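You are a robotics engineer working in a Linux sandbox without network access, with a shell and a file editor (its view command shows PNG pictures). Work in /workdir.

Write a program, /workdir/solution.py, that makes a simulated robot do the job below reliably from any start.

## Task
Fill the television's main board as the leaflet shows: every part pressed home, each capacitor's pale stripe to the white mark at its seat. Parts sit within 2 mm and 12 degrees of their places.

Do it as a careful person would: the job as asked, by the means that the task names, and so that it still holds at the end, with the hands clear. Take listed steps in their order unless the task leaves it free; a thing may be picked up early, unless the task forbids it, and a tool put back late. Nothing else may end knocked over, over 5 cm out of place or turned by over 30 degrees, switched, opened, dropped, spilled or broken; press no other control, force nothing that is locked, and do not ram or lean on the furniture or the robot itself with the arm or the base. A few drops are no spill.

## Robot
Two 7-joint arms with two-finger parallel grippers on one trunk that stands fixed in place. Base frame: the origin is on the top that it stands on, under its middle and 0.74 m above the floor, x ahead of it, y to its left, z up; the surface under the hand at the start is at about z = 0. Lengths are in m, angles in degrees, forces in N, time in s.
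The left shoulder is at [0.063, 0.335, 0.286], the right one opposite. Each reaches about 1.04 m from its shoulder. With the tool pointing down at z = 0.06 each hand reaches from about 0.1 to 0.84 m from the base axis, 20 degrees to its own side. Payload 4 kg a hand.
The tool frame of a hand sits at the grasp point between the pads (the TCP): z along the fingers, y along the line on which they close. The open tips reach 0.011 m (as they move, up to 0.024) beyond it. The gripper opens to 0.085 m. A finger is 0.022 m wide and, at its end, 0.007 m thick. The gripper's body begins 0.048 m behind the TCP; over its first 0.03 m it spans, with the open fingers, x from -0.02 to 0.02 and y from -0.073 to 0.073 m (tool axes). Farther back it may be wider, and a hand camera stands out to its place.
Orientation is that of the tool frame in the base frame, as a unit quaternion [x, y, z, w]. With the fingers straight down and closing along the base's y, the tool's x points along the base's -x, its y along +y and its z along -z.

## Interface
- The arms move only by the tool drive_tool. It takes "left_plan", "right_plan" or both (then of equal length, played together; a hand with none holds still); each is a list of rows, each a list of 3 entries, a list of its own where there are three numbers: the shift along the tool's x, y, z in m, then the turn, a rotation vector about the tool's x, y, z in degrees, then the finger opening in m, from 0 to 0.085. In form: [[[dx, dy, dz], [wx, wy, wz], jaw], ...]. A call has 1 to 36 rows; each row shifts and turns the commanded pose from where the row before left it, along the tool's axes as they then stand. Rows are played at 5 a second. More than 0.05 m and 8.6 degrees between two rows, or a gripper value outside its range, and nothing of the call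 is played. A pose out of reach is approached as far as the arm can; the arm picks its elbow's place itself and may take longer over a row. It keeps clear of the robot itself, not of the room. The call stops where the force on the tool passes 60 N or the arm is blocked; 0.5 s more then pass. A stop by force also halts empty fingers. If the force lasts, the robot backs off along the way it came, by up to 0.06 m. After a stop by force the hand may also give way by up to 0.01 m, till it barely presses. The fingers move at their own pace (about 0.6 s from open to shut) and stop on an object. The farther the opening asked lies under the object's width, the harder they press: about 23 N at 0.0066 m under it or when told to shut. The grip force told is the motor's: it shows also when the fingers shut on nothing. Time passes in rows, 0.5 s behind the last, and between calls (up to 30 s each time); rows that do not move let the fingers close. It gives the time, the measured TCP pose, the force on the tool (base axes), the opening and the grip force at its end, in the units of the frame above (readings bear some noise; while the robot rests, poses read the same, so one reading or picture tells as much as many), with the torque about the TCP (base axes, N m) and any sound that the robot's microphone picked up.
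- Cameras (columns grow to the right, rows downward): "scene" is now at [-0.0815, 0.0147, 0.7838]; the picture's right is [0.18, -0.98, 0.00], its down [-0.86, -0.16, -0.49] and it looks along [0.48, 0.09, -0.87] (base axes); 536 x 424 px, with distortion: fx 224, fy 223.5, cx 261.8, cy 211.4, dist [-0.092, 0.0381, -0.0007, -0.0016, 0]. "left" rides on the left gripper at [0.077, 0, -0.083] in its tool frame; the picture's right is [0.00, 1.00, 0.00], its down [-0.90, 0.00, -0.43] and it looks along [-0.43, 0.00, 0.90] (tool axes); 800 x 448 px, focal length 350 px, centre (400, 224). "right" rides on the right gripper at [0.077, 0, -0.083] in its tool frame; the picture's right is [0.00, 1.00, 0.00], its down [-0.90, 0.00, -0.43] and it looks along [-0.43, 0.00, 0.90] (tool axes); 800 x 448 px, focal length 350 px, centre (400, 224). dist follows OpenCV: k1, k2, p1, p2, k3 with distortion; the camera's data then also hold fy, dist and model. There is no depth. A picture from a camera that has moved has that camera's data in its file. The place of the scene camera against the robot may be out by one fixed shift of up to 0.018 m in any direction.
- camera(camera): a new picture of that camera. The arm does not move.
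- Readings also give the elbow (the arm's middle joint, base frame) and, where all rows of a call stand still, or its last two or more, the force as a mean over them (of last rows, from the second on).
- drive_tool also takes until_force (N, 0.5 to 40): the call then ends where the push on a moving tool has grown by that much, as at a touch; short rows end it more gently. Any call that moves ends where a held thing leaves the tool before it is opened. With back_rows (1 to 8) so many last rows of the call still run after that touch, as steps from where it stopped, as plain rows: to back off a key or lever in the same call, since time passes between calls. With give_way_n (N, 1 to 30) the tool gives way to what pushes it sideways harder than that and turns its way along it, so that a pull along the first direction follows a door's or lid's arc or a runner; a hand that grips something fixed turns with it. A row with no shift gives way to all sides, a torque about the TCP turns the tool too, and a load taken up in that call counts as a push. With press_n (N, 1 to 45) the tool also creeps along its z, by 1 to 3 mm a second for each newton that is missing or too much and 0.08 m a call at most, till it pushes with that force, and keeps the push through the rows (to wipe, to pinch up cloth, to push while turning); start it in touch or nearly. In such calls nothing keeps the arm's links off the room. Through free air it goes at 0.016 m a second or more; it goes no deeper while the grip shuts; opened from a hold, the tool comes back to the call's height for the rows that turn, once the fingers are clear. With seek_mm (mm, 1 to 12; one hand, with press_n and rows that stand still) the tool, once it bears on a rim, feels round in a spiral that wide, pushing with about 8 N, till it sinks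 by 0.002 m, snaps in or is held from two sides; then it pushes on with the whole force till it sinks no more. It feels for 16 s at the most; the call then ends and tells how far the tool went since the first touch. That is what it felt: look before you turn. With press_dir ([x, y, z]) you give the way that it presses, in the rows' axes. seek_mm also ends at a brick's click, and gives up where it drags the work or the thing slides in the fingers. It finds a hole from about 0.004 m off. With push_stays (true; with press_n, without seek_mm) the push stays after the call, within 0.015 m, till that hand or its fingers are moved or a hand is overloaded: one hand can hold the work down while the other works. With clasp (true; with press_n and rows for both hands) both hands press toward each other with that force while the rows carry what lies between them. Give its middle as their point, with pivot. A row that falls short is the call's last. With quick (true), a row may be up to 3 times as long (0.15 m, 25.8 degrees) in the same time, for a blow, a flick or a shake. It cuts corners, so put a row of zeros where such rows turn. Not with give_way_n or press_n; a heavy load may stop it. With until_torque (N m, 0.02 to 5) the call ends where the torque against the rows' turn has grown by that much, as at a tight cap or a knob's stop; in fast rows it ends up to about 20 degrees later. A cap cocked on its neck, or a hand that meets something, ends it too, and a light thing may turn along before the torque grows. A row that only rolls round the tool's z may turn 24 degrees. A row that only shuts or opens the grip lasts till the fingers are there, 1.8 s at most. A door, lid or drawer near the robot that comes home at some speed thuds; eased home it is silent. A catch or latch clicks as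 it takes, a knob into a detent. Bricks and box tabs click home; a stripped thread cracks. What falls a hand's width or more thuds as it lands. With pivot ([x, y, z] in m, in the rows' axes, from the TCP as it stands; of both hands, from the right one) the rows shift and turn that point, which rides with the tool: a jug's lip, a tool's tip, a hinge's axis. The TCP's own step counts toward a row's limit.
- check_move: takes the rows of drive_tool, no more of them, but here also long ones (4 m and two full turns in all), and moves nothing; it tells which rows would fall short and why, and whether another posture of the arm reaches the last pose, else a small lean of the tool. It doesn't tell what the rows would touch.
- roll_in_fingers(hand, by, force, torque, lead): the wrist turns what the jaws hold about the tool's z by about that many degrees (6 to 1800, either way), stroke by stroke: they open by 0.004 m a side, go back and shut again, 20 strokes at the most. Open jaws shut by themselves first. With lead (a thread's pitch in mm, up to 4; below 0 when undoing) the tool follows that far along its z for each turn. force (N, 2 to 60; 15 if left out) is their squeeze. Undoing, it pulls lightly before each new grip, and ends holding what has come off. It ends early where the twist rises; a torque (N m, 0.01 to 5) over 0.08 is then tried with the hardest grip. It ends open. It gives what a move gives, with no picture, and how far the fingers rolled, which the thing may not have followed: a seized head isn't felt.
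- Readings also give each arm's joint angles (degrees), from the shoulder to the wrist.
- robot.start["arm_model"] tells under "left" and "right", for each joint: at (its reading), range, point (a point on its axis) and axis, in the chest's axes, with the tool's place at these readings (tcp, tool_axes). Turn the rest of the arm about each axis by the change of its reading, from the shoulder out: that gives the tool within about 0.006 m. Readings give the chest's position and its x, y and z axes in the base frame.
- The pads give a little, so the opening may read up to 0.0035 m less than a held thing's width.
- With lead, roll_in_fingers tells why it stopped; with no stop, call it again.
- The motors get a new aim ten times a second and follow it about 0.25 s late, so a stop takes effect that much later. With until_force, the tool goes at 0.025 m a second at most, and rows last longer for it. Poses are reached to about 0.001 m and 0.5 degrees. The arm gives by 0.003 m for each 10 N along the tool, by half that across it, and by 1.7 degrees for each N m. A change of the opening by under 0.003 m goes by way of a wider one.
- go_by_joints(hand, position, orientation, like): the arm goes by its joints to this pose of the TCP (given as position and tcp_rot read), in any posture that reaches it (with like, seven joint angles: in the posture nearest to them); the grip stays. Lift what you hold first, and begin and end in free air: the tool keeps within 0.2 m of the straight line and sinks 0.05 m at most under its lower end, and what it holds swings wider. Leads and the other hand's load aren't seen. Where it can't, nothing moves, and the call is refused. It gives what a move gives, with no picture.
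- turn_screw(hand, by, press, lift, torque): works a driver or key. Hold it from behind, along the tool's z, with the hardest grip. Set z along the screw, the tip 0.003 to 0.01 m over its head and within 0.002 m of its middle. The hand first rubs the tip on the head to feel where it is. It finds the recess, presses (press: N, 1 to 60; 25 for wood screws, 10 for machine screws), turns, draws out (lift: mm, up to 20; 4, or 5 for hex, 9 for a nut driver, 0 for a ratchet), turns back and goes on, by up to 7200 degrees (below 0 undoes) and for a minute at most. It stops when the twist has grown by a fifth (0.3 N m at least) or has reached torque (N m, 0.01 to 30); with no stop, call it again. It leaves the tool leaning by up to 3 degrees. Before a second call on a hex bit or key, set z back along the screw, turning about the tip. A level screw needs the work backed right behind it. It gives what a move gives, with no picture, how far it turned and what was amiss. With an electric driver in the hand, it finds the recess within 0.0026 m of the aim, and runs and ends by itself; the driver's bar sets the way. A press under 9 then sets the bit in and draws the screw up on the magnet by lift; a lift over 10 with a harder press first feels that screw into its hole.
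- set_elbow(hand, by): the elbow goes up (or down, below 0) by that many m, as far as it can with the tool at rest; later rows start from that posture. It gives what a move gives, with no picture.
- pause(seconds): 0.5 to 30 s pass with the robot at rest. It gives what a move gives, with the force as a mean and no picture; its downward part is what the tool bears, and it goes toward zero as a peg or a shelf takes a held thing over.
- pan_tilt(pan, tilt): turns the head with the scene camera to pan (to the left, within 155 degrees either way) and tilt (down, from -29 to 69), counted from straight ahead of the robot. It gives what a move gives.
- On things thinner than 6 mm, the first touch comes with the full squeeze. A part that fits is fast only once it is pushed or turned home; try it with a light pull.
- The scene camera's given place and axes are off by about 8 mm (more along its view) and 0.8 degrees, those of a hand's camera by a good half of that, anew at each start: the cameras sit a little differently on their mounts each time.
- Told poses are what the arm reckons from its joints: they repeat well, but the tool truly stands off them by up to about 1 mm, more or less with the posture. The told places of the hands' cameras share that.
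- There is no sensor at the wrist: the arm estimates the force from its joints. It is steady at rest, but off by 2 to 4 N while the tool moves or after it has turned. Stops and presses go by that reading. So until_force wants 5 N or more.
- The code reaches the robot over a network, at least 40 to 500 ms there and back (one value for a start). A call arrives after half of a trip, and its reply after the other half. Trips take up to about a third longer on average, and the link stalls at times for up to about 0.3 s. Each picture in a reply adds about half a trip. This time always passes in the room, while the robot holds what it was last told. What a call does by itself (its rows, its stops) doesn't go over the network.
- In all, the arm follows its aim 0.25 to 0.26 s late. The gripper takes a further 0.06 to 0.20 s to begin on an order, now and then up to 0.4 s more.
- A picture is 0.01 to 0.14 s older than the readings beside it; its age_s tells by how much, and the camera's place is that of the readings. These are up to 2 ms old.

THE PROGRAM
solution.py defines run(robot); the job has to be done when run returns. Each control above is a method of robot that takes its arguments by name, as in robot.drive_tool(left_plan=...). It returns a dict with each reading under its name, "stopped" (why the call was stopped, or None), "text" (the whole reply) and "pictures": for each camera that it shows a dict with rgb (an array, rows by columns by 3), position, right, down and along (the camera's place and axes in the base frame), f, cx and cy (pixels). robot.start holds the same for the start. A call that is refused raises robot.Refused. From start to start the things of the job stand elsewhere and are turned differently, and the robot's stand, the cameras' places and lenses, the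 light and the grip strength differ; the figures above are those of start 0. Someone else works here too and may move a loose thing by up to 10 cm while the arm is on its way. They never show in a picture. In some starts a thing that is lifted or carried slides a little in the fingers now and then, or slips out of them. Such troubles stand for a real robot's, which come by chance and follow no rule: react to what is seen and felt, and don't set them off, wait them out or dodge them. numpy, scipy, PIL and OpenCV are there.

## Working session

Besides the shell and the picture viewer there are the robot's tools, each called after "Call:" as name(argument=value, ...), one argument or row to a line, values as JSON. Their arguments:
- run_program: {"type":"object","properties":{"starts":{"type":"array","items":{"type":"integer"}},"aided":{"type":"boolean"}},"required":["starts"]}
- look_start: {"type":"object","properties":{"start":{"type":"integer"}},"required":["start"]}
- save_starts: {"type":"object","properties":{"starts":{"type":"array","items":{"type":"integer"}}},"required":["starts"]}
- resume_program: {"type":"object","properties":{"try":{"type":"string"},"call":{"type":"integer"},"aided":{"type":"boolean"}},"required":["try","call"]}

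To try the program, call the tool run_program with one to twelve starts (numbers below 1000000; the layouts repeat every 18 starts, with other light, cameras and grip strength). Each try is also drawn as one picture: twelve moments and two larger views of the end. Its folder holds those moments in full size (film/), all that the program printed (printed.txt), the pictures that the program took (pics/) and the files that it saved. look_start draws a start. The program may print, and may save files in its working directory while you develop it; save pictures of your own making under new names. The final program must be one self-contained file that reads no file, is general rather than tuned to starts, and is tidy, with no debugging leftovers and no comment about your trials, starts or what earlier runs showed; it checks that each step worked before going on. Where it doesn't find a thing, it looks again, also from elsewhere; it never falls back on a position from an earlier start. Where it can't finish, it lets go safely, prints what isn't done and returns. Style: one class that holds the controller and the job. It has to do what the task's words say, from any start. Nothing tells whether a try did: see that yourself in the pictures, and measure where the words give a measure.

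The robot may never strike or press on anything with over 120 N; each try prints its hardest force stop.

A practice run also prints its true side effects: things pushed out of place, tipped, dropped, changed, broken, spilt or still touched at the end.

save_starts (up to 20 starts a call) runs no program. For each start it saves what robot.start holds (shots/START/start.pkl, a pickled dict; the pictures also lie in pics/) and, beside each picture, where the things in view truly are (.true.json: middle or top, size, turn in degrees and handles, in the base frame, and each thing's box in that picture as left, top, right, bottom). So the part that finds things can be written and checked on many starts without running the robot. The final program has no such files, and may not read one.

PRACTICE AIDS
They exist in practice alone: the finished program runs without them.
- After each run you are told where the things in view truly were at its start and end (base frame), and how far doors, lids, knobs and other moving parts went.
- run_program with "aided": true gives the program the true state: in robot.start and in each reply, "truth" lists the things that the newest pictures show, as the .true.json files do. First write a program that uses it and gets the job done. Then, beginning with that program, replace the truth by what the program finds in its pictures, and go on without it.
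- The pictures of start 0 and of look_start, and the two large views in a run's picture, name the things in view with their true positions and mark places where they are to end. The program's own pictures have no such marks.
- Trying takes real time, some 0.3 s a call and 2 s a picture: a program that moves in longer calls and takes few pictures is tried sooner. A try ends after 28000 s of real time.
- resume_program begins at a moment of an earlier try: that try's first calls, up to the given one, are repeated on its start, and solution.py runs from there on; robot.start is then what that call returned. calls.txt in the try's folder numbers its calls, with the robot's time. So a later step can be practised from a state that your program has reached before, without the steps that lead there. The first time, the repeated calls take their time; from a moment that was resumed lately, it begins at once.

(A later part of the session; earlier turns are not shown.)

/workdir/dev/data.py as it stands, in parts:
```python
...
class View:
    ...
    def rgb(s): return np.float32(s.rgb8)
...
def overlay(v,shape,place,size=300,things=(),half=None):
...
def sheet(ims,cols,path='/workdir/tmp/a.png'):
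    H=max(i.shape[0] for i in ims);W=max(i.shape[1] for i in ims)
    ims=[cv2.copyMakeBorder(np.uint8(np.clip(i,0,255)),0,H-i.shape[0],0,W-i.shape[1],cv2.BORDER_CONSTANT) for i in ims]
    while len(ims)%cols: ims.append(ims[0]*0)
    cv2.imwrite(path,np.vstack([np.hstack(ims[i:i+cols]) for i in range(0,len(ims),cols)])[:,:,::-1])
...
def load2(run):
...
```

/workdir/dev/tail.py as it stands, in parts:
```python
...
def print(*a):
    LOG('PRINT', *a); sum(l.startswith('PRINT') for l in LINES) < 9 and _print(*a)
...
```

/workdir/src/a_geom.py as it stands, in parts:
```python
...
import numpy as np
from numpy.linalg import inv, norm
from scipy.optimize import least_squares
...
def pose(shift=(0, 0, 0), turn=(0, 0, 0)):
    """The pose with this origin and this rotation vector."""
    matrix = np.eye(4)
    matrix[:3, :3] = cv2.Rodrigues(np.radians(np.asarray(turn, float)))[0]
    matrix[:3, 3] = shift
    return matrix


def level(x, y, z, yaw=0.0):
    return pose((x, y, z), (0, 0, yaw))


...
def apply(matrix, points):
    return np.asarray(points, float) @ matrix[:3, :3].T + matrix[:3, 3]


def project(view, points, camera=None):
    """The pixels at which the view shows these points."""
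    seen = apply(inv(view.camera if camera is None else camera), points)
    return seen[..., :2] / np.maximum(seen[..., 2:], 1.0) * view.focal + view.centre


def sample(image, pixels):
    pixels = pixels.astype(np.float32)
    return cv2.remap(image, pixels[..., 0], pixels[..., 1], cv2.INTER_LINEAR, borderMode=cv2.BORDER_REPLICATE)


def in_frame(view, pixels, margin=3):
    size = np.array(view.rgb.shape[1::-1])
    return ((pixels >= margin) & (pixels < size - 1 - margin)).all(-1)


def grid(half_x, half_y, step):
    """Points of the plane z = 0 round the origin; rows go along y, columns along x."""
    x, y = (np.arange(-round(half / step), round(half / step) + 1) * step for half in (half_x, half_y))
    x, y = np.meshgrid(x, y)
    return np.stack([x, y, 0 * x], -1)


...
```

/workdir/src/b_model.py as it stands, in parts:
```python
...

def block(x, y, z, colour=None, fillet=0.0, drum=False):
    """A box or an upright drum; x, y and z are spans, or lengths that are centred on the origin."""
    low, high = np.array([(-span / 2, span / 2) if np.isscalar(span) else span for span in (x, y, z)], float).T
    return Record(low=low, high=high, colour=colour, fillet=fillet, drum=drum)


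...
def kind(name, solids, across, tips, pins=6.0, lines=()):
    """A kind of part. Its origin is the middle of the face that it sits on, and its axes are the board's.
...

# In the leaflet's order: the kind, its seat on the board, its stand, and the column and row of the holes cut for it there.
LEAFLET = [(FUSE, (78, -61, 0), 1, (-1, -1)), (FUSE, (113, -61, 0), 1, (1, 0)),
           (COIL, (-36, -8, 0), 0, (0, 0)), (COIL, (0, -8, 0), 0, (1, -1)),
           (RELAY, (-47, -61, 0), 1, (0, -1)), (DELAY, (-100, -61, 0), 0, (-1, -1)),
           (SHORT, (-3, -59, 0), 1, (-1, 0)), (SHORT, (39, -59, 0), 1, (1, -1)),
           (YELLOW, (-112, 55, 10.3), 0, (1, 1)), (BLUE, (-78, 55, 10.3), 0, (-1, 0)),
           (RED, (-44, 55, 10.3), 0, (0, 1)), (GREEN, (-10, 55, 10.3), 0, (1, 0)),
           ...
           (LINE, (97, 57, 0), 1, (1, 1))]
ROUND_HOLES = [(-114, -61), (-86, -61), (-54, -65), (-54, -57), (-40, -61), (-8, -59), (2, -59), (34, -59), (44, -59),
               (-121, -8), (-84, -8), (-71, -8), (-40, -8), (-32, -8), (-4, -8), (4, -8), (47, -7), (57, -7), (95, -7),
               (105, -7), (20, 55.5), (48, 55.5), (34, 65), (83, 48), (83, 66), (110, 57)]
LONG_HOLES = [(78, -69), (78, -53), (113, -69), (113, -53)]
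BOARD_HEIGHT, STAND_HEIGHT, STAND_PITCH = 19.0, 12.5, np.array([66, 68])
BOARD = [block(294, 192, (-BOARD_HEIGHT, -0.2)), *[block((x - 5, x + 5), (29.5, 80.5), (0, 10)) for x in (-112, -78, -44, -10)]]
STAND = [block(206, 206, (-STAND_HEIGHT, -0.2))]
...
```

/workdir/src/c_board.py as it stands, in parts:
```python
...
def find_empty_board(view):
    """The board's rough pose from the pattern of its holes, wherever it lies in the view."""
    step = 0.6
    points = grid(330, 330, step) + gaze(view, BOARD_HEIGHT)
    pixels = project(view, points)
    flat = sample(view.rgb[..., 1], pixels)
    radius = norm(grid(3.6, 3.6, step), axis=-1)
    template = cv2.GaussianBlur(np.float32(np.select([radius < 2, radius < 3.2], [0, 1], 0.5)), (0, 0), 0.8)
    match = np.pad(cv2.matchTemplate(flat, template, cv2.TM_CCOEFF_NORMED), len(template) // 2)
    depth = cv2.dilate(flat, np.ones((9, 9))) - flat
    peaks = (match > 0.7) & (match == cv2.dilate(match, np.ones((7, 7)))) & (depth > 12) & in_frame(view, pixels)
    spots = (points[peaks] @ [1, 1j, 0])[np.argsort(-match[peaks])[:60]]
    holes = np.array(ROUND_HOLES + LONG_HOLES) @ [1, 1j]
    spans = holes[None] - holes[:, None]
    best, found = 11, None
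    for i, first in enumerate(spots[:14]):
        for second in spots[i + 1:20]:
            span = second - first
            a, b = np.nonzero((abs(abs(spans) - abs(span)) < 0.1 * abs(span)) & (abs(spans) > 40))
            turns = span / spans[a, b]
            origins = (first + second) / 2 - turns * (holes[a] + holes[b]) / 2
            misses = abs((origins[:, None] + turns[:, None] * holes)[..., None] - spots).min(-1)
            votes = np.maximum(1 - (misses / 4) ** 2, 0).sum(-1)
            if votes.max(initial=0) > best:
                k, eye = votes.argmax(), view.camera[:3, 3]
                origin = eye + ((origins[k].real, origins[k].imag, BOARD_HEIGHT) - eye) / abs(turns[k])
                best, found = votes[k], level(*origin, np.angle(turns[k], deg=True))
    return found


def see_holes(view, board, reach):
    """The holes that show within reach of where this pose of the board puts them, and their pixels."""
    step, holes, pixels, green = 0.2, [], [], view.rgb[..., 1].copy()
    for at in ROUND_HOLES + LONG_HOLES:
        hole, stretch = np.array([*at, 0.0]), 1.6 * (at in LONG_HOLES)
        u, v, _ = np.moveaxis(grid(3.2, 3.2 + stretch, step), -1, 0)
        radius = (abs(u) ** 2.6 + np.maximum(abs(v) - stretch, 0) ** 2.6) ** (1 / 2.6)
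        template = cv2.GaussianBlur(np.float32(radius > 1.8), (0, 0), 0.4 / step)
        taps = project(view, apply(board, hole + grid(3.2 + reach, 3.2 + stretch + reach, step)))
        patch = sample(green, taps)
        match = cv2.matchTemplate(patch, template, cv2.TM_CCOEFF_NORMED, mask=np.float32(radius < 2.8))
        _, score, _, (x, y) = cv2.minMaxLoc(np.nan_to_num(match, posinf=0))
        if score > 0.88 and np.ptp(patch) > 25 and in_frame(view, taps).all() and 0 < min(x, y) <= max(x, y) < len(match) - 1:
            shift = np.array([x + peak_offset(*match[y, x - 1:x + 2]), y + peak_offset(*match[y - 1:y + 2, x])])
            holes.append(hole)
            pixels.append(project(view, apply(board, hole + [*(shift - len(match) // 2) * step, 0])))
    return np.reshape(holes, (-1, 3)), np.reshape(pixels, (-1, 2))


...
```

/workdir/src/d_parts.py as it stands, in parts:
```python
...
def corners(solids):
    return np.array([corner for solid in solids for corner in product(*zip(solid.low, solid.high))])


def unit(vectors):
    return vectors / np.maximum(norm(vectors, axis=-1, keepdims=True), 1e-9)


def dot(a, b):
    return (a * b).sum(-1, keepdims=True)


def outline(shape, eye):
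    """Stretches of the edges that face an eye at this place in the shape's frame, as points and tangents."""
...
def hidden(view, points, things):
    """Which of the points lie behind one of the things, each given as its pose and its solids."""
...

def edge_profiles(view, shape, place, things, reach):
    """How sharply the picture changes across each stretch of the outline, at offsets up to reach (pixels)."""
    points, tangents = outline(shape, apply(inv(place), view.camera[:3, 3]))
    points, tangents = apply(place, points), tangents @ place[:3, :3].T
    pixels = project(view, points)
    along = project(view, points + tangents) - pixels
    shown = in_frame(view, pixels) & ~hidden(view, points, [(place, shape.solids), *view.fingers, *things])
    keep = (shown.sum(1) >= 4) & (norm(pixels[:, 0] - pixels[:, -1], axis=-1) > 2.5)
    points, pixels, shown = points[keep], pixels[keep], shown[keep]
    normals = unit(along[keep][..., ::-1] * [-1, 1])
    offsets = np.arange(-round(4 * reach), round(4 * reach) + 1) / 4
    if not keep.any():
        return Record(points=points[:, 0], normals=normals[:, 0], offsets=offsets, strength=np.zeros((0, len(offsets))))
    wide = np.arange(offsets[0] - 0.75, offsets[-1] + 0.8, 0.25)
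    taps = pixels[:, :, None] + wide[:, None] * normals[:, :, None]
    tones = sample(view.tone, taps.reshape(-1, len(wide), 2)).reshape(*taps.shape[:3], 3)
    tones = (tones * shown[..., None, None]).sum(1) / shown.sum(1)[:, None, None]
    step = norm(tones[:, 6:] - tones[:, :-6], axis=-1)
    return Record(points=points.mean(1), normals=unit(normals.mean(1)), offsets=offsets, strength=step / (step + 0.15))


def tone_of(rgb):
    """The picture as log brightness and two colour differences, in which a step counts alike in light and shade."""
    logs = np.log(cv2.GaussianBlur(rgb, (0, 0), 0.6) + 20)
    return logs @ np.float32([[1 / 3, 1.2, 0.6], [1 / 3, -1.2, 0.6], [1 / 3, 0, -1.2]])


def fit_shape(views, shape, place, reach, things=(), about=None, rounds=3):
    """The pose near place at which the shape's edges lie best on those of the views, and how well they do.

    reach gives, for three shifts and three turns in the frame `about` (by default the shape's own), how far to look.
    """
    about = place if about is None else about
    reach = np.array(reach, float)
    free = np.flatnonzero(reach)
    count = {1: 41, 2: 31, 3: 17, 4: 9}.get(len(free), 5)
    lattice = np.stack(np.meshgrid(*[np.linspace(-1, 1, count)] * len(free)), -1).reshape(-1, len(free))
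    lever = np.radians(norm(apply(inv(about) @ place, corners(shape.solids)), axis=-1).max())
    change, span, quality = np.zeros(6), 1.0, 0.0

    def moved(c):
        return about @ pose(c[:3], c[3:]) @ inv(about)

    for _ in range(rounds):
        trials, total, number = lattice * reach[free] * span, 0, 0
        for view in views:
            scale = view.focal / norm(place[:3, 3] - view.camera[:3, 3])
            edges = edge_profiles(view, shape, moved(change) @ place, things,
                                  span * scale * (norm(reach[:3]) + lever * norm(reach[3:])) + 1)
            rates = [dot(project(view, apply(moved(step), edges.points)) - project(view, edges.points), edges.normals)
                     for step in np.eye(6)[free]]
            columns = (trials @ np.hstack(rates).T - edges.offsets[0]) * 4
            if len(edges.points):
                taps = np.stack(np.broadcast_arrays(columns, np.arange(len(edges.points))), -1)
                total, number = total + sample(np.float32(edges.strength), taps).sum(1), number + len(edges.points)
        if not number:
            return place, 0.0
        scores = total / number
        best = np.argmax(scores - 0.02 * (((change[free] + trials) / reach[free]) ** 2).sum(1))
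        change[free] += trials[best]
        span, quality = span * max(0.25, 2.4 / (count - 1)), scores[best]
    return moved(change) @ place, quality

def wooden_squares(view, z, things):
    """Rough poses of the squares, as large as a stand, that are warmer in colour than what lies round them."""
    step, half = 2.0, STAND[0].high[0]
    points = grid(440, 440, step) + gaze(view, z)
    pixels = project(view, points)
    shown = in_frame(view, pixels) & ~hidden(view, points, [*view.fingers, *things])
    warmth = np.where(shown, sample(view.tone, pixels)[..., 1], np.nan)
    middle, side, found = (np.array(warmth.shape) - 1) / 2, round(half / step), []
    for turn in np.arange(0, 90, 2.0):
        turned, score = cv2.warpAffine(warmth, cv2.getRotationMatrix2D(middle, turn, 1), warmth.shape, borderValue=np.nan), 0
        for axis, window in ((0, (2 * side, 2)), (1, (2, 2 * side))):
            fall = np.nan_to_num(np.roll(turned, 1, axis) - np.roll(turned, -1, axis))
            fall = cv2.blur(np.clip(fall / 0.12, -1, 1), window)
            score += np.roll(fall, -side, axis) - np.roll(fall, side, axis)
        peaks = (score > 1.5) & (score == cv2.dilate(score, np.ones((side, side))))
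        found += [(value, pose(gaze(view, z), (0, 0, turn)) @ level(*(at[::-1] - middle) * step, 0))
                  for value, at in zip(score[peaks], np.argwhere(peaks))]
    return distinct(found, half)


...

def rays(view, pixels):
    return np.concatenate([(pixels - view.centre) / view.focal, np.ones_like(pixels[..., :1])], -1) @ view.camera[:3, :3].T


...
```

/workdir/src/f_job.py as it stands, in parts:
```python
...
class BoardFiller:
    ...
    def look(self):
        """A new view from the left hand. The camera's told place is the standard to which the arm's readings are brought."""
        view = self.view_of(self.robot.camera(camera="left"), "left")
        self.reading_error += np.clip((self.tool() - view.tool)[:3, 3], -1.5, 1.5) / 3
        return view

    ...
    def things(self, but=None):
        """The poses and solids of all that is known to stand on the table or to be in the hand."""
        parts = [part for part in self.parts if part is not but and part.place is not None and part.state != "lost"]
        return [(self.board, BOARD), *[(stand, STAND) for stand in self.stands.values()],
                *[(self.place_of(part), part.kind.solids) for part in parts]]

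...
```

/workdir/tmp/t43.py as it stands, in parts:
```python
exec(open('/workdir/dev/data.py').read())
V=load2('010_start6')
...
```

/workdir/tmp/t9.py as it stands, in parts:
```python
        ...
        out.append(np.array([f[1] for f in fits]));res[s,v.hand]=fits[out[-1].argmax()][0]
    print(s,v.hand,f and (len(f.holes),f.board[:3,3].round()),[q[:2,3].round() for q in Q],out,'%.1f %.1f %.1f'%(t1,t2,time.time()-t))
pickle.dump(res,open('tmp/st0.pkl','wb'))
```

```bash
cd /workdir && grep -h "go_by" runs/011_*/log.txt | sed 's/.*F \[/F [/' | cut -c1-200; for s in 28 30; do grep -B4 -m1 "check" runs/011_start$s/log.txt | cut -c1-330; done; grep -h "q \[" runs/011_start28/log.txt | sed -n '3,12p' | cut -c1-200;  grep -h "q \[" runs/011_start13/log.txt | sed -n '3,12p' | cut -c1-200
```

```text
F [2.7, -3.9, -0.1] w 85.20 0.10 q [ 15  23   0  64   0  93 -15]
F [6.0, 1.6, 2.7] w 85.20 0.00 q [ 15  23   0  63   0  93 -15]
F [-4.6, 5.8, -5.1] w 85.30 0.00 q [ 14  23  -1  63   0  93 -16]
F [-2.2, -0.9, -0.1] w 85.30 0.30 q [ 16  22   1  64   0  92 -15]
F [1.5, 2.6, 2.0] w 85.30 0.10 q [ 16  23   1  63   0  93 -15]
F [-13.2, 2.1, 4.1] w 85.10 0.00 q [ 15  23   0  64   0  93 -15]
F [1.9, -1.4, -1.7] w 85.30 0.10 q [ 15  22   0  64   0  92 -15]
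#35 picture 12
#36 80.50 drive {'left_plan': 36} [192.   69.5 134.9] F [-1.0, -2.6, -3.3] w 85.30 0.00 q [  8  49 -89 127  55  66 101]
#37 82.00 drive {'left_plan': 3} [190.3  69.7 134.8] F [-0.3, -2.8, -3.7] w 85.30 0.10 q [  8  52 -91 127  57  69 113]
#38 picture 13
#39 check left hand would fall short: row 5, 6 (row 5: the arm would meet the other arm; short by 0.005 m and 3.0 degrees; another posture of the arm reaches the last pose)
#134 233.70 drive {'left_plan': 13} [324.6  73.6 135.8] F [0.0, -2.0, 0.2] w 84.70 0.00 q [ 47  21   4 115  -2  42 -88]
#135 picture 43
#136 236.80 drive {'left_plan': 11} [302.3  75.5 137.1] F [4.6, -0.3, -1.7] w 84.70 0.00 q [  64   20   23  119  -12   42 -155]
#137 picture 44
#138 check left hand would fall short: row 3 (row 3: the arm would meet the robot's body; short by 0.023 m and 0.0 degrees; no clear posture reaches the last pose from here; it does with the tool turned by [21.0, 21.0, 0.0] degrees about the base axes)
#3 12.80 go_by {'hand': 'left', 'position': [0.52, 0.2, 0.38], 'like': [16, 23, 0, 64, 0, 93, -16], 'orientation': [1.0, -6.123233995736766e-17, -6.123233995736766e-17, -3.749399456654644e-33]} [520.1
#4 15.00 drive {'left_plan': 5} [435.7 100.  258.7] F [1.8, 1.4, 1.7] w 85.30 0.00 q [ 30  20  -2  90   1  68 -32]
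#6 19.90 drive {'left_plan': 15} [289.9  86.7 152.1] F [1.6, 0.3, 3.8] w 85.30 0.00 q [  58   16   14  120   -5   43 -146]
#8 24.00 drive {'left_plan': 11} [274.5  29.8 130.1] F [1.2, 1.8, 3.7] w 85.30 0.00 q [  78   29    7  111   24   52 -130]
#10 27.60 drive {'left_plan': 9} [326.   56.6 122.8] F [1.2, 2.0, 2.7] w 85.30 0.00 q [ 20  31 -30 107  12  50 -51]
#12 31.50 drive {'left_plan': 11} [295.   63.8 135.3] F [1.6, 2.2, 2.8] w 85.30 0.00 q [  5  24 -49 125  28  31   0]
#14 35.10 drive {'left_plan': 7} [376.2 -27.1 330.9] F [1.4, 1.8, 1.8] w 0.00 16.50 q [ 22  29 -44  71  20  86 -16]
#16 38.90 drive {'left_plan': 2} [376.  -26.9 332.1] F [1.2, 1.4, 2.1] w 0.00 17.00 q [ 22  29 -44  71  20  87 -16]
#19 42.60 drive {'left_plan': 9} [ 93.2 -43.6 114.3] F [0.1, 0.8, 3.1] w 26.90 0.00 q [ 55  31 -40 115  28  43 -68]
#21 47.10 drive {'left_plan': 15, 'until_force': 8} [ 94.1 -42.6  40.3] F [1.5, 0.1, -1.6] w 26.90 0.00 q [ 62  38 -30 119  37  31 -75]
#3 12.20 go_by {'hand': 'left', 'position': [0.52, 0.2, 0.38], 'like': [16, 23, 0, 64, 0, 93, -16], 'orientation': [1.0, -6.123233995736766e-17, -6.123233995736766e-17, -3.749399456654644e-33]} [519.5
#4 16.70 drive {'left_plan': 16} [297.8  46.  151.9] F [1.4, -1.8, 1.1] w 85.20 0.10 q [  58   20   10  114   -5   45 -155]
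#6 20.30 drive {'left_plan': 11} [290.3  -8.9 131. ] F [2.0, -2.4, -0.6] w 85.20 0.10 q [  74   33    3  102   23   58 -131]
#8 23.50 drive {'left_plan': 9} [335.3  17.9 122.2] F [1.3, -5.0, -0.5] w 85.20 0.00 q [ 27  34 -25 101   9  52 -55]
#10 27.10 drive {'left_plan': 11} [309.   26.5 135.3] F [1.5, -4.4, -0.5] w 85.20 0.10 q [ 14  26 -44 119  28  34  -6]
#12 30.20 drive {'left_plan': 7} [393.5 -57.1 333.4] F [2.2, -2.6, -1.0] w 0.00 22.10 q [ 29  32 -37  64  19  89 -18]
#15 35.30 drive {'left_plan': 10} [ 94.  -43.  112.8] F [1.6, -4.2, 0.2] w 26.90 0.00 q [ 58  30 -36 115  26  42 -65]
#17 39.40 drive {'left_plan': 15, 'until_force': 8} [ 93.4 -43.6  39.8] F [0.9, -1.1, 1.4] w 26.90 0.00 q [ 65  38 -27 118  33  30 -72]
#18 40.70 drive {'left_plan': 1} [ 93.4 -43.7  39.8] F [0.7, -0.9, 1.2] w 11.30 27.30 q [ 65  38 -27 118  33  30 -72]
#20 42.90 drive {'left_plan': 6} [217.4   8.6 122.3] F [0.6, 0.3, -0.6] w 11.30 27.70 q [ 35  27 -37 117  25  42 -44]
```

```bash
cd /workdir && cat >> dev/data.py <<'E'
import re,glob
def drops(pattern='011'):
    out=[]
    for f in sorted(glob.glob(f'/workdir/runs/{pattern}*/log.txt')):
        run=f.split('/')[3];V=load2(run)
        for l in open(f):
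            if l.startswith('DROP'):
                x=[float(a) for a in re.findall(r'-?\d+\.?\d*',l)];k,n0,n1=map(int,x[:3]);kind=LEAFLET[k][0]
                old=[t['centre'] for t in V[n0].truth if t['name']==kind.name]
                new=[t for v in V[n1:n1+5] for t in v.truth if t['name']==kind.name and all(norm(np.subtract(t['centre'],o))>.004 for o in old)]
                out.append(Record(run=run,k=k,kind=kind,before=V[n0],seen=V[n0+1],after=V[n1],close=V[n1+1:n1+5],spots=np.reshape(x[3:],(-1,3)),true=new[-1] if new else None))
    return out
E
cat > tmp/t44.py <<'E'
exec(open('/workdir/dev/data.py').read())
ims=[]
for i,d in enumerate(drops()):
    c=np.array(d.true['centre'])*1000 if d.true else d.spots[0]
    print(i,d.run[4:],d.kind.name,c,d.true and d.true['tilt'],np.int32(norm(project(d.after,d.spots)-project(d.after,c),axis=-1)))
    v=d.close[1];u=project(v,c);ims.append(cv2.resize(cv2.getRectSubPix(v.rgb8,(150,150),tuple(u)),(200,200),interpolation=cv2.INTER_CUBIC));cv2.putText(ims[-1],str(i),(3,16),0,.6,(255,0,255),2)
sheet(ims,8)
E
python3 tmp/t44.py
```

```text
0 start13 coil can [489. 243.  20.] 90 [  1  25 127  66]
1 start13 delay line [288. 183.   5.] 90 [  4 204 223 369]
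2 start13 yellow signal card [433.  62.  55.] 5 [  6  86 304  65]
3 start13 green signal card [342. -29.  29.] 96 [  4 197  93  81]
4 start13 heat sink [576.46 213.69  20.  ] None [  0  40 170 413]
5 start14 fuse carrier [217. 138.  32.] 4 [  0 233 180 176]
6 start14 relay [337. 245.  35.] 2 [  1 271 252 251]
7 start14 short capacitor [291. 168.  31.] 90 [  3 251 270 235]
8 start14 red signal card [411. 156.  56.] 1 [  2 210 319 219]
9 start14 tall capacitor [270.  91.  33.] 90 [  3 150 159  77]
10 start14 line transformer [320.98 -19.4   20.  ] None [  0 173 106  77]
11 start15 fuse carrier [203.  70.  31.] 1 [  1 195 128 147]
12 start15 relay [122. -24.  27.] 0 [  2  23  62 454]
13 start15 short capacitor [170.  30.  19.] 58 [  2 130 168 209]
14 start15 red signal card [609.  64.  26.] 180 [136  18 533 289]
15 start15 tall capacitor [267.  11.  33.] 90 [  4 105 164 126]
16 start15 line transformer [338.45  63.83  20.  ] None [ 0 22 38 46]
17 start17 fuse carrier [296.  81.  32.] 1 [  2  97 122 106]
18 start17 coil can [389.  99.  35.] 2 [  0 150 172 256]
19 start17 short capacitor [354. 136.  38.] 2 [ 11 161 111  84]
20 start17 blue signal card [452. 234.  27.] 132 [  3 144 163 151]
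21 start17 tall capacitor [350.  60.  43.] 0 [  1 162 184 148]
22 start17 tuner can [469. 152.  43.] 39 [  6 123 211  36]
23 start28 fuse carrier [202.  52.  31.] 3 [  2 102 187  96]
24 start28 coil can [354. 132.  27.] 90 [  3  92 301  74]
25 start28 short capacitor [418.   6.  11.] 90 [  5 226 101 235]
26 start28 blue signal card [502. 199.  18.] 85 [  3  48  73 225]
27 start28 tall capacitor [258.  28.  43.] 0 [  3 174 195 216]
28 start30 fuse carrier [172.  35.  19.] 90 [  4  89 127 373]
29 start30 coil can [371. 116.  27.] 90 [  3 168 268 259]
30 start30 short capacitor [313.  60.  31.] 90 [  3  87 216 195]
31 start30 blue signal card [465.  98.  31.] 90 [  3 230 139 192]
32 start6 fuse carrier [137. -14.  19.] 90 [  2 127  86 209]
33 start6 relay [183.  28.  11.] 90 [  3  96 123 207]
34 start6 short capacitor [249. 138.  38.] 3 [  3 249 104 113]
35 start6 red signal card [453. 157.  46.] 5 [ 11 130 196 150]
36 start6 tall capacitor [236.  59.  44.] 0 [  8 153 163 211]
37 start6 line transformer [284.87   7.28  20.  ] None [  0 227 187 196]
```

View /workdir/tmp/a.png

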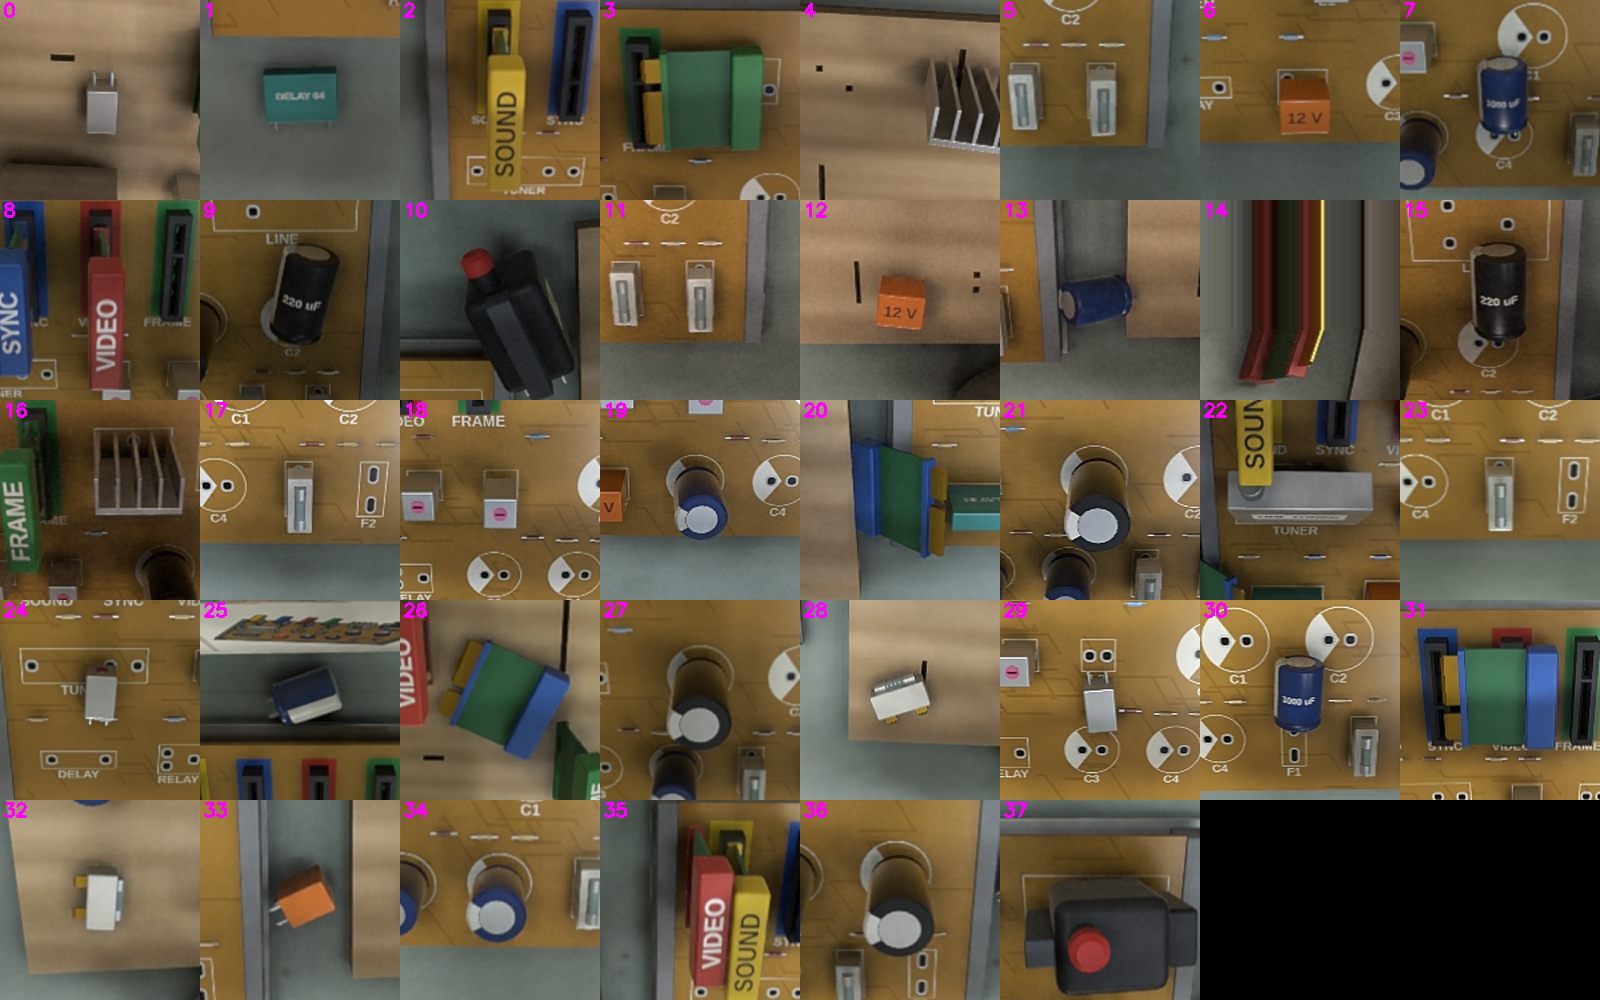

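```bash
cd /workdir && cp -r src tmp/src_v10 && python3 - <<'E'
p='src/b_model.py';s=open(p).read()
a=s.index('def block');b=s.index('# In the leaflet')
s=s[:a]+'''def block(x, y, z, fillet=0.0, drum=False):
    """A box or an upright drum; x, y and z are spans, or lengths that are centred on the origin."""
    low, high = np.array([(-span / 2, span / 2) if np.isscalar(span) else span for span in (x, y, z)], float).T
    return Record(low=low, high=high, fillet=fillet, drum=drum)


def drum(diameter, z, fillet=0.0, at=(0, 0)):
    return block(*[(c - diameter / 2, c + diameter / 2) for c in at], z, fillet, drum=True)


def kind(name, body, holes, across, tips, pin=(1.6, 1.6, 6), lines=(), hue=None):
    """A kind of part. Its origin is the middle of the face that it sits on, and its axes are the board's.

    It has a pin for each of the holes. The fingers close on the first solid of its body along the axis `across`,
    with their tips at the height `tips`.
    """
    pins = [block((x - pin[0] / 2, x + pin[0] / 2), (y - pin[1] / 2, y + pin[1] / 2), (-pin[2], 0)) for x, y in holes]
    height = max(solid.high[2] for solid in body)
    return Record(name=name, solids=body + pins, holes=holes, across=across, tips=tips, pins=pin[2], lines=lines, hue=hue,
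                  height=height, middle=np.array([0, 0, height / 2]), size=body[0].high - body[0].low)


def capacitor(name, diameter, height):
    stripe = [(180 + side * 35, diameter / 2, (2, height - 2)) for side in (-1, 1)]
    body = [drum(diameter, (0, height), 1.5), drum(0.62 * diameter, (height, height + 0.2))]
    return kind(name, body, [(-5, 0), (5, 0)], 1, height - 22, lines=stripe)


def card(colour, hue):
    body = [block(11.9, 47.6, (28.7, 43.7), 1.2), block(1.6, 47, (1.5, 28.7)), block(5.5, 48, (0, 1.5))]
    return kind(colour + " signal card", body, [(0, 0)], 0, 27, pin=(1.6, 40, 8), hue=hue)


FUSE = kind("fuse carrier", [block(11, 27.2, (0, 12.6), 0.8), block(5, 20, (12, 17), 2)], [(0, -8), (0, 8)], 0, 3, (1.6, 5, 6))
COIL = kind("coil can", [block(13.9, 13.9, (0, 21), 0.5), drum(5.4, (21.6, 21.8))], [(-4, 0), (4, 0)], 0, 5)
RELAY = kind("relay", [block(20.8, 15.9, (0, 21.9), 0.8)], [(-7, -4), (-7, 4), (7, 0)], 1, 5)
DELAY = kind("delay line", [block(36.7, 8.9, (0, 27.4), 0.8)], [(-14, 0), (14, 0)], 1, 7)
SHORT, TALL = capacitor("short capacitor", 21.8, 29.8), capacitor("tall capacitor", 24.6, 39.8)
YELLOW, BLUE, RED, GREEN = card("yellow", 80), card("blue", -110), card("red", 30), card("green", 160)
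FINS = [block((x - 0.8, x + 0.8), (0, 13.2), (0, 44.2)) for x in 8.1 * np.r_[-2:3]]
SINK = kind("heat sink", [block(34, (-3, 0), (0, 44.2)), block(15.6, (-7.8, -3), (7, 27), 0.5), *FINS],
            [(-14, -1.5), (14, -1.5), (0, 8)], 0, 25)
TUNER = kind("tuner can", [block(57.9, 15.9, (0, 39), 0.5), drum(9.3, (39, 50.6), 0.5, (-19, 0))],
             [(-25, 0), (12, 0), (25, 0)], 1, 17)
LINE = kind("line transformer", [block(39.6, 33.6, (0, 49.2), 4.0), block((-29.8, -19.8), 9.8, (2, 48.7), 0.5),
                                 block((19.8, 31), 21.8, (5, 41.7), 1.0), drum(13.3, (55.7, 63.4), 1.5, (-9.4, 4.4))],
            [(-14, -9), (-14, 9), (13, 0)], 1, 25)

'''+s[b:]
a=s.index('ROUND_HOLES = ');b=s.index('BOARD_HEIGHT, STAND')
s=s[:a]+'''HOLES = [(np.add(seat, (x, y, 0.0)), 1.6 * (shape is FUSE)) for shape, seat, *_ in LEAFLET for x, y in shape.holes if not seat[2]]
'''+s[b:]
open(p,'w').write(s)
p='src/c_board.py';s=open(p).read()
s=s.replace("np.array(ROUND_HOLES + LONG_HOLES) @ [1, 1j]","np.array([hole @ [1, 1j, 0] for hole, _ in HOLES])")
s=s.replace('''    for at in ROUND_HOLES + LONG_HOLES:
        hole, stretch = np.array([*at, 0.0]), 1.6 * (at in LONG_HOLES)
''','''    for hole, stretch in HOLES:
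''')
open(p,'w').write(s)

p='src/d_parts.py';s=open(p).read()
a=s.index('def edge_profiles');b=s.index('def wooden_squares')
s=s[:a]+'''def tone_of(rgb):
    """The picture as log brightness and two colour differences, in which a step counts alike in light and shade."""
    logs = np.log(cv2.GaussianBlur(rgb, (0, 0), 0.6) + 20)
    return logs @ np.float32([[1 / 3, 1.2, 0.6], [1 / 3, -1.2, 0.6], [1 / 3, 0, -1.2]])


def edge_profiles(view, shape, place, things, offsets):
    """The stretches of the outline that the view shows: middles, normals, and the edge's strength at these offsets (pixels)."""
    points, tangents = outline(shape, apply(inv(place), view.camera[:3, 3]))
    points, tangents = apply(place, points), tangents @ place[:3, :3].T
    pixels = project(view, points)
    normals = unit((project(view, points + tangents) - pixels)[..., ::-1] * [-1, 1])
    shown = in_frame(view, pixels) & ~hidden(view, points, [(place, shape.solids), *view.fingers, *things])
    wide = np.arange(offsets[0] - 0.75, offsets[-1] + 0.8, 0.25)
    taps = pixels[:, :, None] + wide[:, None] * normals[:, :, None]
    tones = sample(view.tone, taps.reshape(-1, len(wide), 2)).reshape(*taps.shape[:3], 3)
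    tones = (tones * shown[..., None, None]).sum(1) / np.maximum(shown.sum(1), 1)[:, None, None]
    step = norm(tones[:, 6:] - tones[:, :-6], axis=-1)
    keep = (shown.sum(1) >= 4) & (norm(pixels[:, 0] - pixels[:, -1], axis=-1) > 2.5)
    return points.mean(1)[keep], unit(normals.mean(1))[keep], (step / (step + 0.15))[keep]


def strength_at(strength, offsets, shifts):
    """The mean strength of the edges for each row of shifts."""
    return sample(np.float32(strength), np.stack(np.broadcast_arrays((shifts - offsets[0]) * 4, range(len(strength))), -1)).mean(1)


def fit_shape(views, shape, place, reach, things=(), about=None):
    """The pose near place at which the shape's edges lie best on those of the views, and how well they do.

    reach gives, for three shifts and three turns in the frame `about` (by default the shape's own), how far to look.
    A search over a lattice comes first; then each edge is drawn to the peaks that lie ever closer to it.
    """
    about = place if about is None else about
    steps = np.diag(np.array(reach, float))[np.flatnonzero(reach)]
    count = min(int(5000 ** (1 / len(steps))) | 1, 31)
    lattice = np.array(list(product(np.linspace(-1, 1, count), repeat=len(steps))))
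    lever = np.radians(norm(apply(inv(about) @ place, corners(shape.solids)), axis=-1).max())
    scale = max(view.focal / norm((place - view.camera)[:3, 3]) for view in views)
    span, change = scale * np.hypot(norm(reach[:3]), lever * norm(reach[3:])), np.zeros(len(steps))

    def moved(by):
        return about @ pose(*np.split(by @ steps, 2)) @ inv(about)

    for stage, (limit, blur) in enumerate(((span + 2, max(span / count, 1)), (4, 1))):
        offsets, rates, strength = np.arange(-round(4 * limit), round(4 * limit) + 1) / 4, [], []
        for view in views:
            points, normals, profiles = edge_profiles(view, shape, moved(change) @ place, things, offsets)
            nudged = [apply(moved(change + nudge) @ inv(moved(change)), points) for nudge in np.eye(len(steps)) / 10]
            rates += list(np.hstack([10 * dot(project(view, one) - project(view, points), normals) for one in nudged]))
            strength += list(profiles)
        if len(rates) < 6:
            return place, 0.0
        rates, strength, start = np.array(rates), np.array(strength), change
        if stage == 0:
            change = lattice[np.argmax(strength_at(strength, offsets, lattice @ rates.T) - 0.02 * (lattice ** 2).sum(1))]
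        peaks = strength ** 2 * (strength == cv2.dilate(strength, np.ones((1, 5))))
        for width in np.geomspace(blur, 0.6, 10):
            pull = peaks * np.exp(-0.5 * ((offsets - rates @ (change - start)[:, None]) / width) ** 2)
            stiffness = rates.T * pull.sum(1) @ rates
            change = np.linalg.solve(stiffness + 0.5 * np.eye(len(steps)), stiffness @ start + rates.T @ pull @ offsets)
    return moved(change) @ place, strength_at(strength, offsets, [rates @ (change - start)])[0]


def edge_maps(view):
    """For twelve directions of an edge, how strong a one lies near each pixel."""
    across, along = np.mgrid[-7:8, -7:8]
    kernel = np.float32(across * np.exp(-across ** 2 / 2 - along ** 2 / 24))
    kernels = [cv2.warpAffine(kernel, cv2.getRotationMatrix2D((7, 7), -angle, 1), (15, 15)) for angle in range(0, 180, 15)]
    steps = [norm(cv2.filter2D(view.tone, -1, one * 1.5 / (kernel * across).sum()), axis=-1) for one in kernels]
    steps = np.maximum(steps - np.roll(steps, 6, 0), 0)
    return np.array([cv2.GaussianBlur(cv2.dilate(step / (step + 0.15), np.ones((3, 3))), (0, 0), 1.5) for step in steps])


def tumbled_poses(views, shape, middles, things):
    """Rough poses, best first, at which the views may show the shape, turned in any way, with its middle at one of these points."""
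    ups = unit(np.array([up for up in product((0, -0.41, 0.41, -1, 1), repeat=3) if max(np.abs(up)) == 1]))
    tilts = [pose(turn=Rotation.align_vectors((0, 0, 1), up)[0].as_rotvec(degrees=True)) for up in ups]
    turns = [level(0, 0, 0, yaw) @ tilt @ pose(-shape.middle) for tilt in tilts for yaw in range(0, 360, 15)]
    aspects, centre, scores = [], middles.mean(0), np.zeros((len(turns), len(middles)), np.float32)
    for eye in shape.middle + 220 * ups:
        points, tangents = (values.mean(1) for values in outline(shape, eye))
        shown = ~hidden(Record(camera=pose(eye)), points, [(np.eye(4), shape.solids)])
        aspects.append(np.array([points, points + tangents])[:, shown])
    for view in views:
        shifts = np.int32(np.round((project(view, middles) - project(view, centre)) / 2))
        size, pad = 2 * abs(shifts).max() + 1, 2 * abs(shifts).max()
        windows = sliding_window_view(np.pad(edge_maps(view), ((0, 0), (pad, pad + 1), (pad, pad + 1))), (2 * size,) * 2, (1, 2))
        for turn, score in zip(turns, scores):
            aspect = aspects[np.argmax(ups @ turn[:3, :3].T @ (view.camera[:3, 3] - centre))]
            pixels, ahead = project(view, apply(turn, aspect) + centre)
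            x, y = np.int32(np.clip(pixels + 0.5, 0, np.array(view.rgb.shape[1::-1]) - 1)).T
            direction = np.int32(np.round(np.angle((ahead - pixels) @ [1, 1j], deg=True) / 15)) % 12
            score += windows[direction, y, x, ::2, ::2].mean(0)[tuple((shifts + size // 2).T[::-1])]
    return [pose(middles[scores[i].argmax()]) @ turns[i] for i in np.argsort(-scores.max(1))]


'''+s[b:]
a=s.index('def rays')
s=s[:a].rstrip()+'\n'
open(p,'w').write(s)
p='src/a_geom.py';s=open(p).read()
s=s.replace("from numpy.linalg","from numpy.lib.stride_tricks import sliding_window_view\nfrom numpy.linalg")
open(p,'w').write(s)
E
cat > tmp/t45.py <<'E'
exec(open('/workdir/dev/data.py').read())
D=drops();ims=[];res={}
print({t['name'] for d in D for v in d.close for t in v.truth})
for i,d in enumerate(D):
    j=d.after.job;things=j.things();spot=d.spots[0];eye=d.after.camera[:3,3]
    mids=np.concatenate([(eye+(spot-eye)*(z-eye[2])/(spot[2]-eye[2])+grid(14,14,2)).reshape(-1,3) for z in range(4,62,3)])
    t=time.time();C=tumbled_poses(d.close,d.kind,mids,things);t1=time.time()-t
    F=[fit_shape(d.close,d.kind,c,(3,3,3,12,12,12),things,about=c@pose(d.kind.middle)) for c in C[:24]]
    q=np.array([f[1] for f in F]);P=F[q.argmax()][0];res[i]=F
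    cc=corners(d.kind.solids);c=apply(P,(cc.min(0)+cc.max(0))/2)
    print(i,d.kind.name,'%.1f %.1f'%(t1,time.time()-t-t1),q.argmax(),np.sort(q)[::-1][:4],'tilt',round(np.degrees(np.arccos(P[2,2]))),*((d.true['tilt'],c-np.array(d.true['centre'])*1000) if d.true else ()),flush=True)
    ims.append(overlay(d.close[1],d.kind,P,200,things));cv2.putText(ims[-1],str(i),(3,16),0,.6,(255,255,0),2)
sheet(ims,8);pickle.dump(res,open('/workdir/tmp/res45.pkl','wb'))
E
python3 tmp/t45.py
```

```text
{'relay', 'blue signal card', 'main board', 'tuner can', 'delay line', 'short capacitor', 'coil can', 'red signal card', 'green signal card', 'yellow signal card', 'fuse carrier', 'tall capacitor'}
0 coil can 4.0 1.6 0 [0.59 0.59 0.49 0.48] tilt 92 90 [-1.3  -0.43 -0.57]
1 delay line 3.7 1.9 1 [0.66 0.66 0.65 0.65] tilt 91 90 [-1.06 -0.35 -1.11]
2 yellow signal card 4.9 3.6 0 [0.54 0.53 0.52 0.51] tilt 5 5 [ -2.51  -1.69 -14.  ]
3 green signal card 4.3 3.4 2 [0.63 0.63 0.63 0.63] tilt 93 96 [-2.04 -0.77 -1.03]
4 heat sink 7.6 5.8 2 [0.59 0.59 0.58 0.53] tilt 0
5 fuse carrier 4.0 2.1 7 [0.62 0.62 0.62 0.62] tilt 4 4 [-1.34 -0.35 -0.18]
6 relay 3.8 1.8 0 [0.67 0.67 0.67 0.67] tilt 1 2 [-1.97 -0.29 -0.65]
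7 short capacitor 3.9 2.0 6 [0.7  0.7  0.7  0.68] tilt 91 90 [-1.58 -0.42 -0.96]
8 red signal card 4.5 3.3 14 [0.62 0.6  0.53 0.53] tilt 162 1 [  3.4    6.55 -49.86]
9 tall capacitor 3.9 2.0 21 [0.69 0.69 0.69 0.69] tilt 90 90 [-0.76 -0.33 -1.35]
10 line transformer 4.7 4.3 0 [0.53 0.53 0.52 0.51] tilt 90
11 fuse carrier 3.9 2.0 8 [0.63 0.63 0.63 0.63] tilt 2 1 [-0.27 -0.45 -0.78]
12 relay 4.0 1.8 3 [0.69 0.69 0.69 0.69] tilt 1 0 [-0.81 -0.73 -0.99]
13 short capacitor 4.0 2.0 0 [0.65 0.64 0.64 0.64] tilt 59 58 [-0.32  0.08 -1.34]
14 red signal card 5.3 3.1 9 [0.36 0.35 0.28 0.28] tilt 15 180 [-31.93 161.79   3.2 ]
15 tall capacitor 3.9 2.3 9 [0.7  0.7  0.67 0.67] tilt 90 90 [ 0.53 -0.45 -1.83]
16 line transformer 4.7 4.3 3 [0.41 0.39 0.38 0.37] tilt 8
17 fuse carrier 3.9 2.0 19 [0.68 0.67 0.67 0.67] tilt 2 1 [ 0.14 -0.01  0.1 ]
18 coil can 3.8 1.7 6 [0.68 0.68 0.68 0.68] tilt 1 2 [0.12 0.28 0.34]
19 short capacitor 3.9 2.0 20 [0.69 0.68 0.68 0.68] tilt 2 2 [0.96 0.3  0.  ]
20 blue signal card 5.1 3.7 0 [0.64 0.64 0.64 0.64] tilt 131 132 [ 0.39  0.5  -2.25]
21 tall capacitor 4.1 2.3 2 [0.67 0.67 0.67 0.67] tilt 1 0 [ 1.14  0.93 -0.04]
22 tuner can 4.4 2.8 10 [0.61 0.61 0.56 0.56] tilt 40 39 [ 0.75 -0.12 -0.13]
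23 fuse carrier 3.9 2.0 18 [0.61 0.61 0.61 0.61] tilt 3 3 [ 0.23 -1.17  0.36]
24 coil can 3.7 1.7 7 [0.66 0.65 0.65 0.65] tilt 93 90 [ 0.24 -1.09 -1.  ]
25 short capacitor 3.8 2.1 10 [0.59 0.59 0.59 0.59] tilt 88 90 [-0.35 -1.43 -0.  ]
26 blue signal card 5.2 3.7 20 [0.65 0.65 0.65 0.64] tilt 86 85 [-0.41 -0.88 -1.43]
27 tall capacitor 3.9 2.0 20 [0.64 0.64 0.64 0.64] tilt 1 0 [ 0.58 -0.33 -0.19]
28 fuse carrier 3.9 2.2 14 [0.66 0.66 0.66 0.66] tilt 92 90 [-0.35 -0.09 -2.15]
29 coil can 3.8 1.7 23 [0.71 0.71 0.69 0.69] tilt 89 90 [-0.7   0.53 -1.4 ]
30 short capacitor 3.8 1.8 5 [0.75 0.75 0.75 0.75] tilt 90 90 [ 0.44  0.32 -1.28]
31 blue signal card 4.3 3.4 2 [0.68 0.68 0.68 0.68] tilt 86 90 [-0.14 -0.86 -2.25]
32 fuse carrier 4.2 2.2 5 [0.62 0.62 0.62 0.62] tilt 89 90 [ 0.52  0.19 -1.12]
33 relay 3.9 1.9 2 [0.71 0.71 0.71 0.71] tilt 90 90 [ 0.28 -0.53 -0.38]
34 short capacitor 4.3 2.1 4 [0.65 0.65 0.65 0.65] tilt 3 3 [ 0.91  0.44 -0.05]
35 red signal card 4.9 3.5 0 [0.53 0.52 0.51 0.51] tilt 177 5 [ 2.49  1.59 -3.42]
36 tall capacitor 4.3 2.2 19 [0.62 0.62 0.62 0.62] tilt 1 0 [0.76 0.3  0.13]
37 line transformer 5.2 4.2 0 [0.54 0.45 0.42 0.39] tilt 14
```

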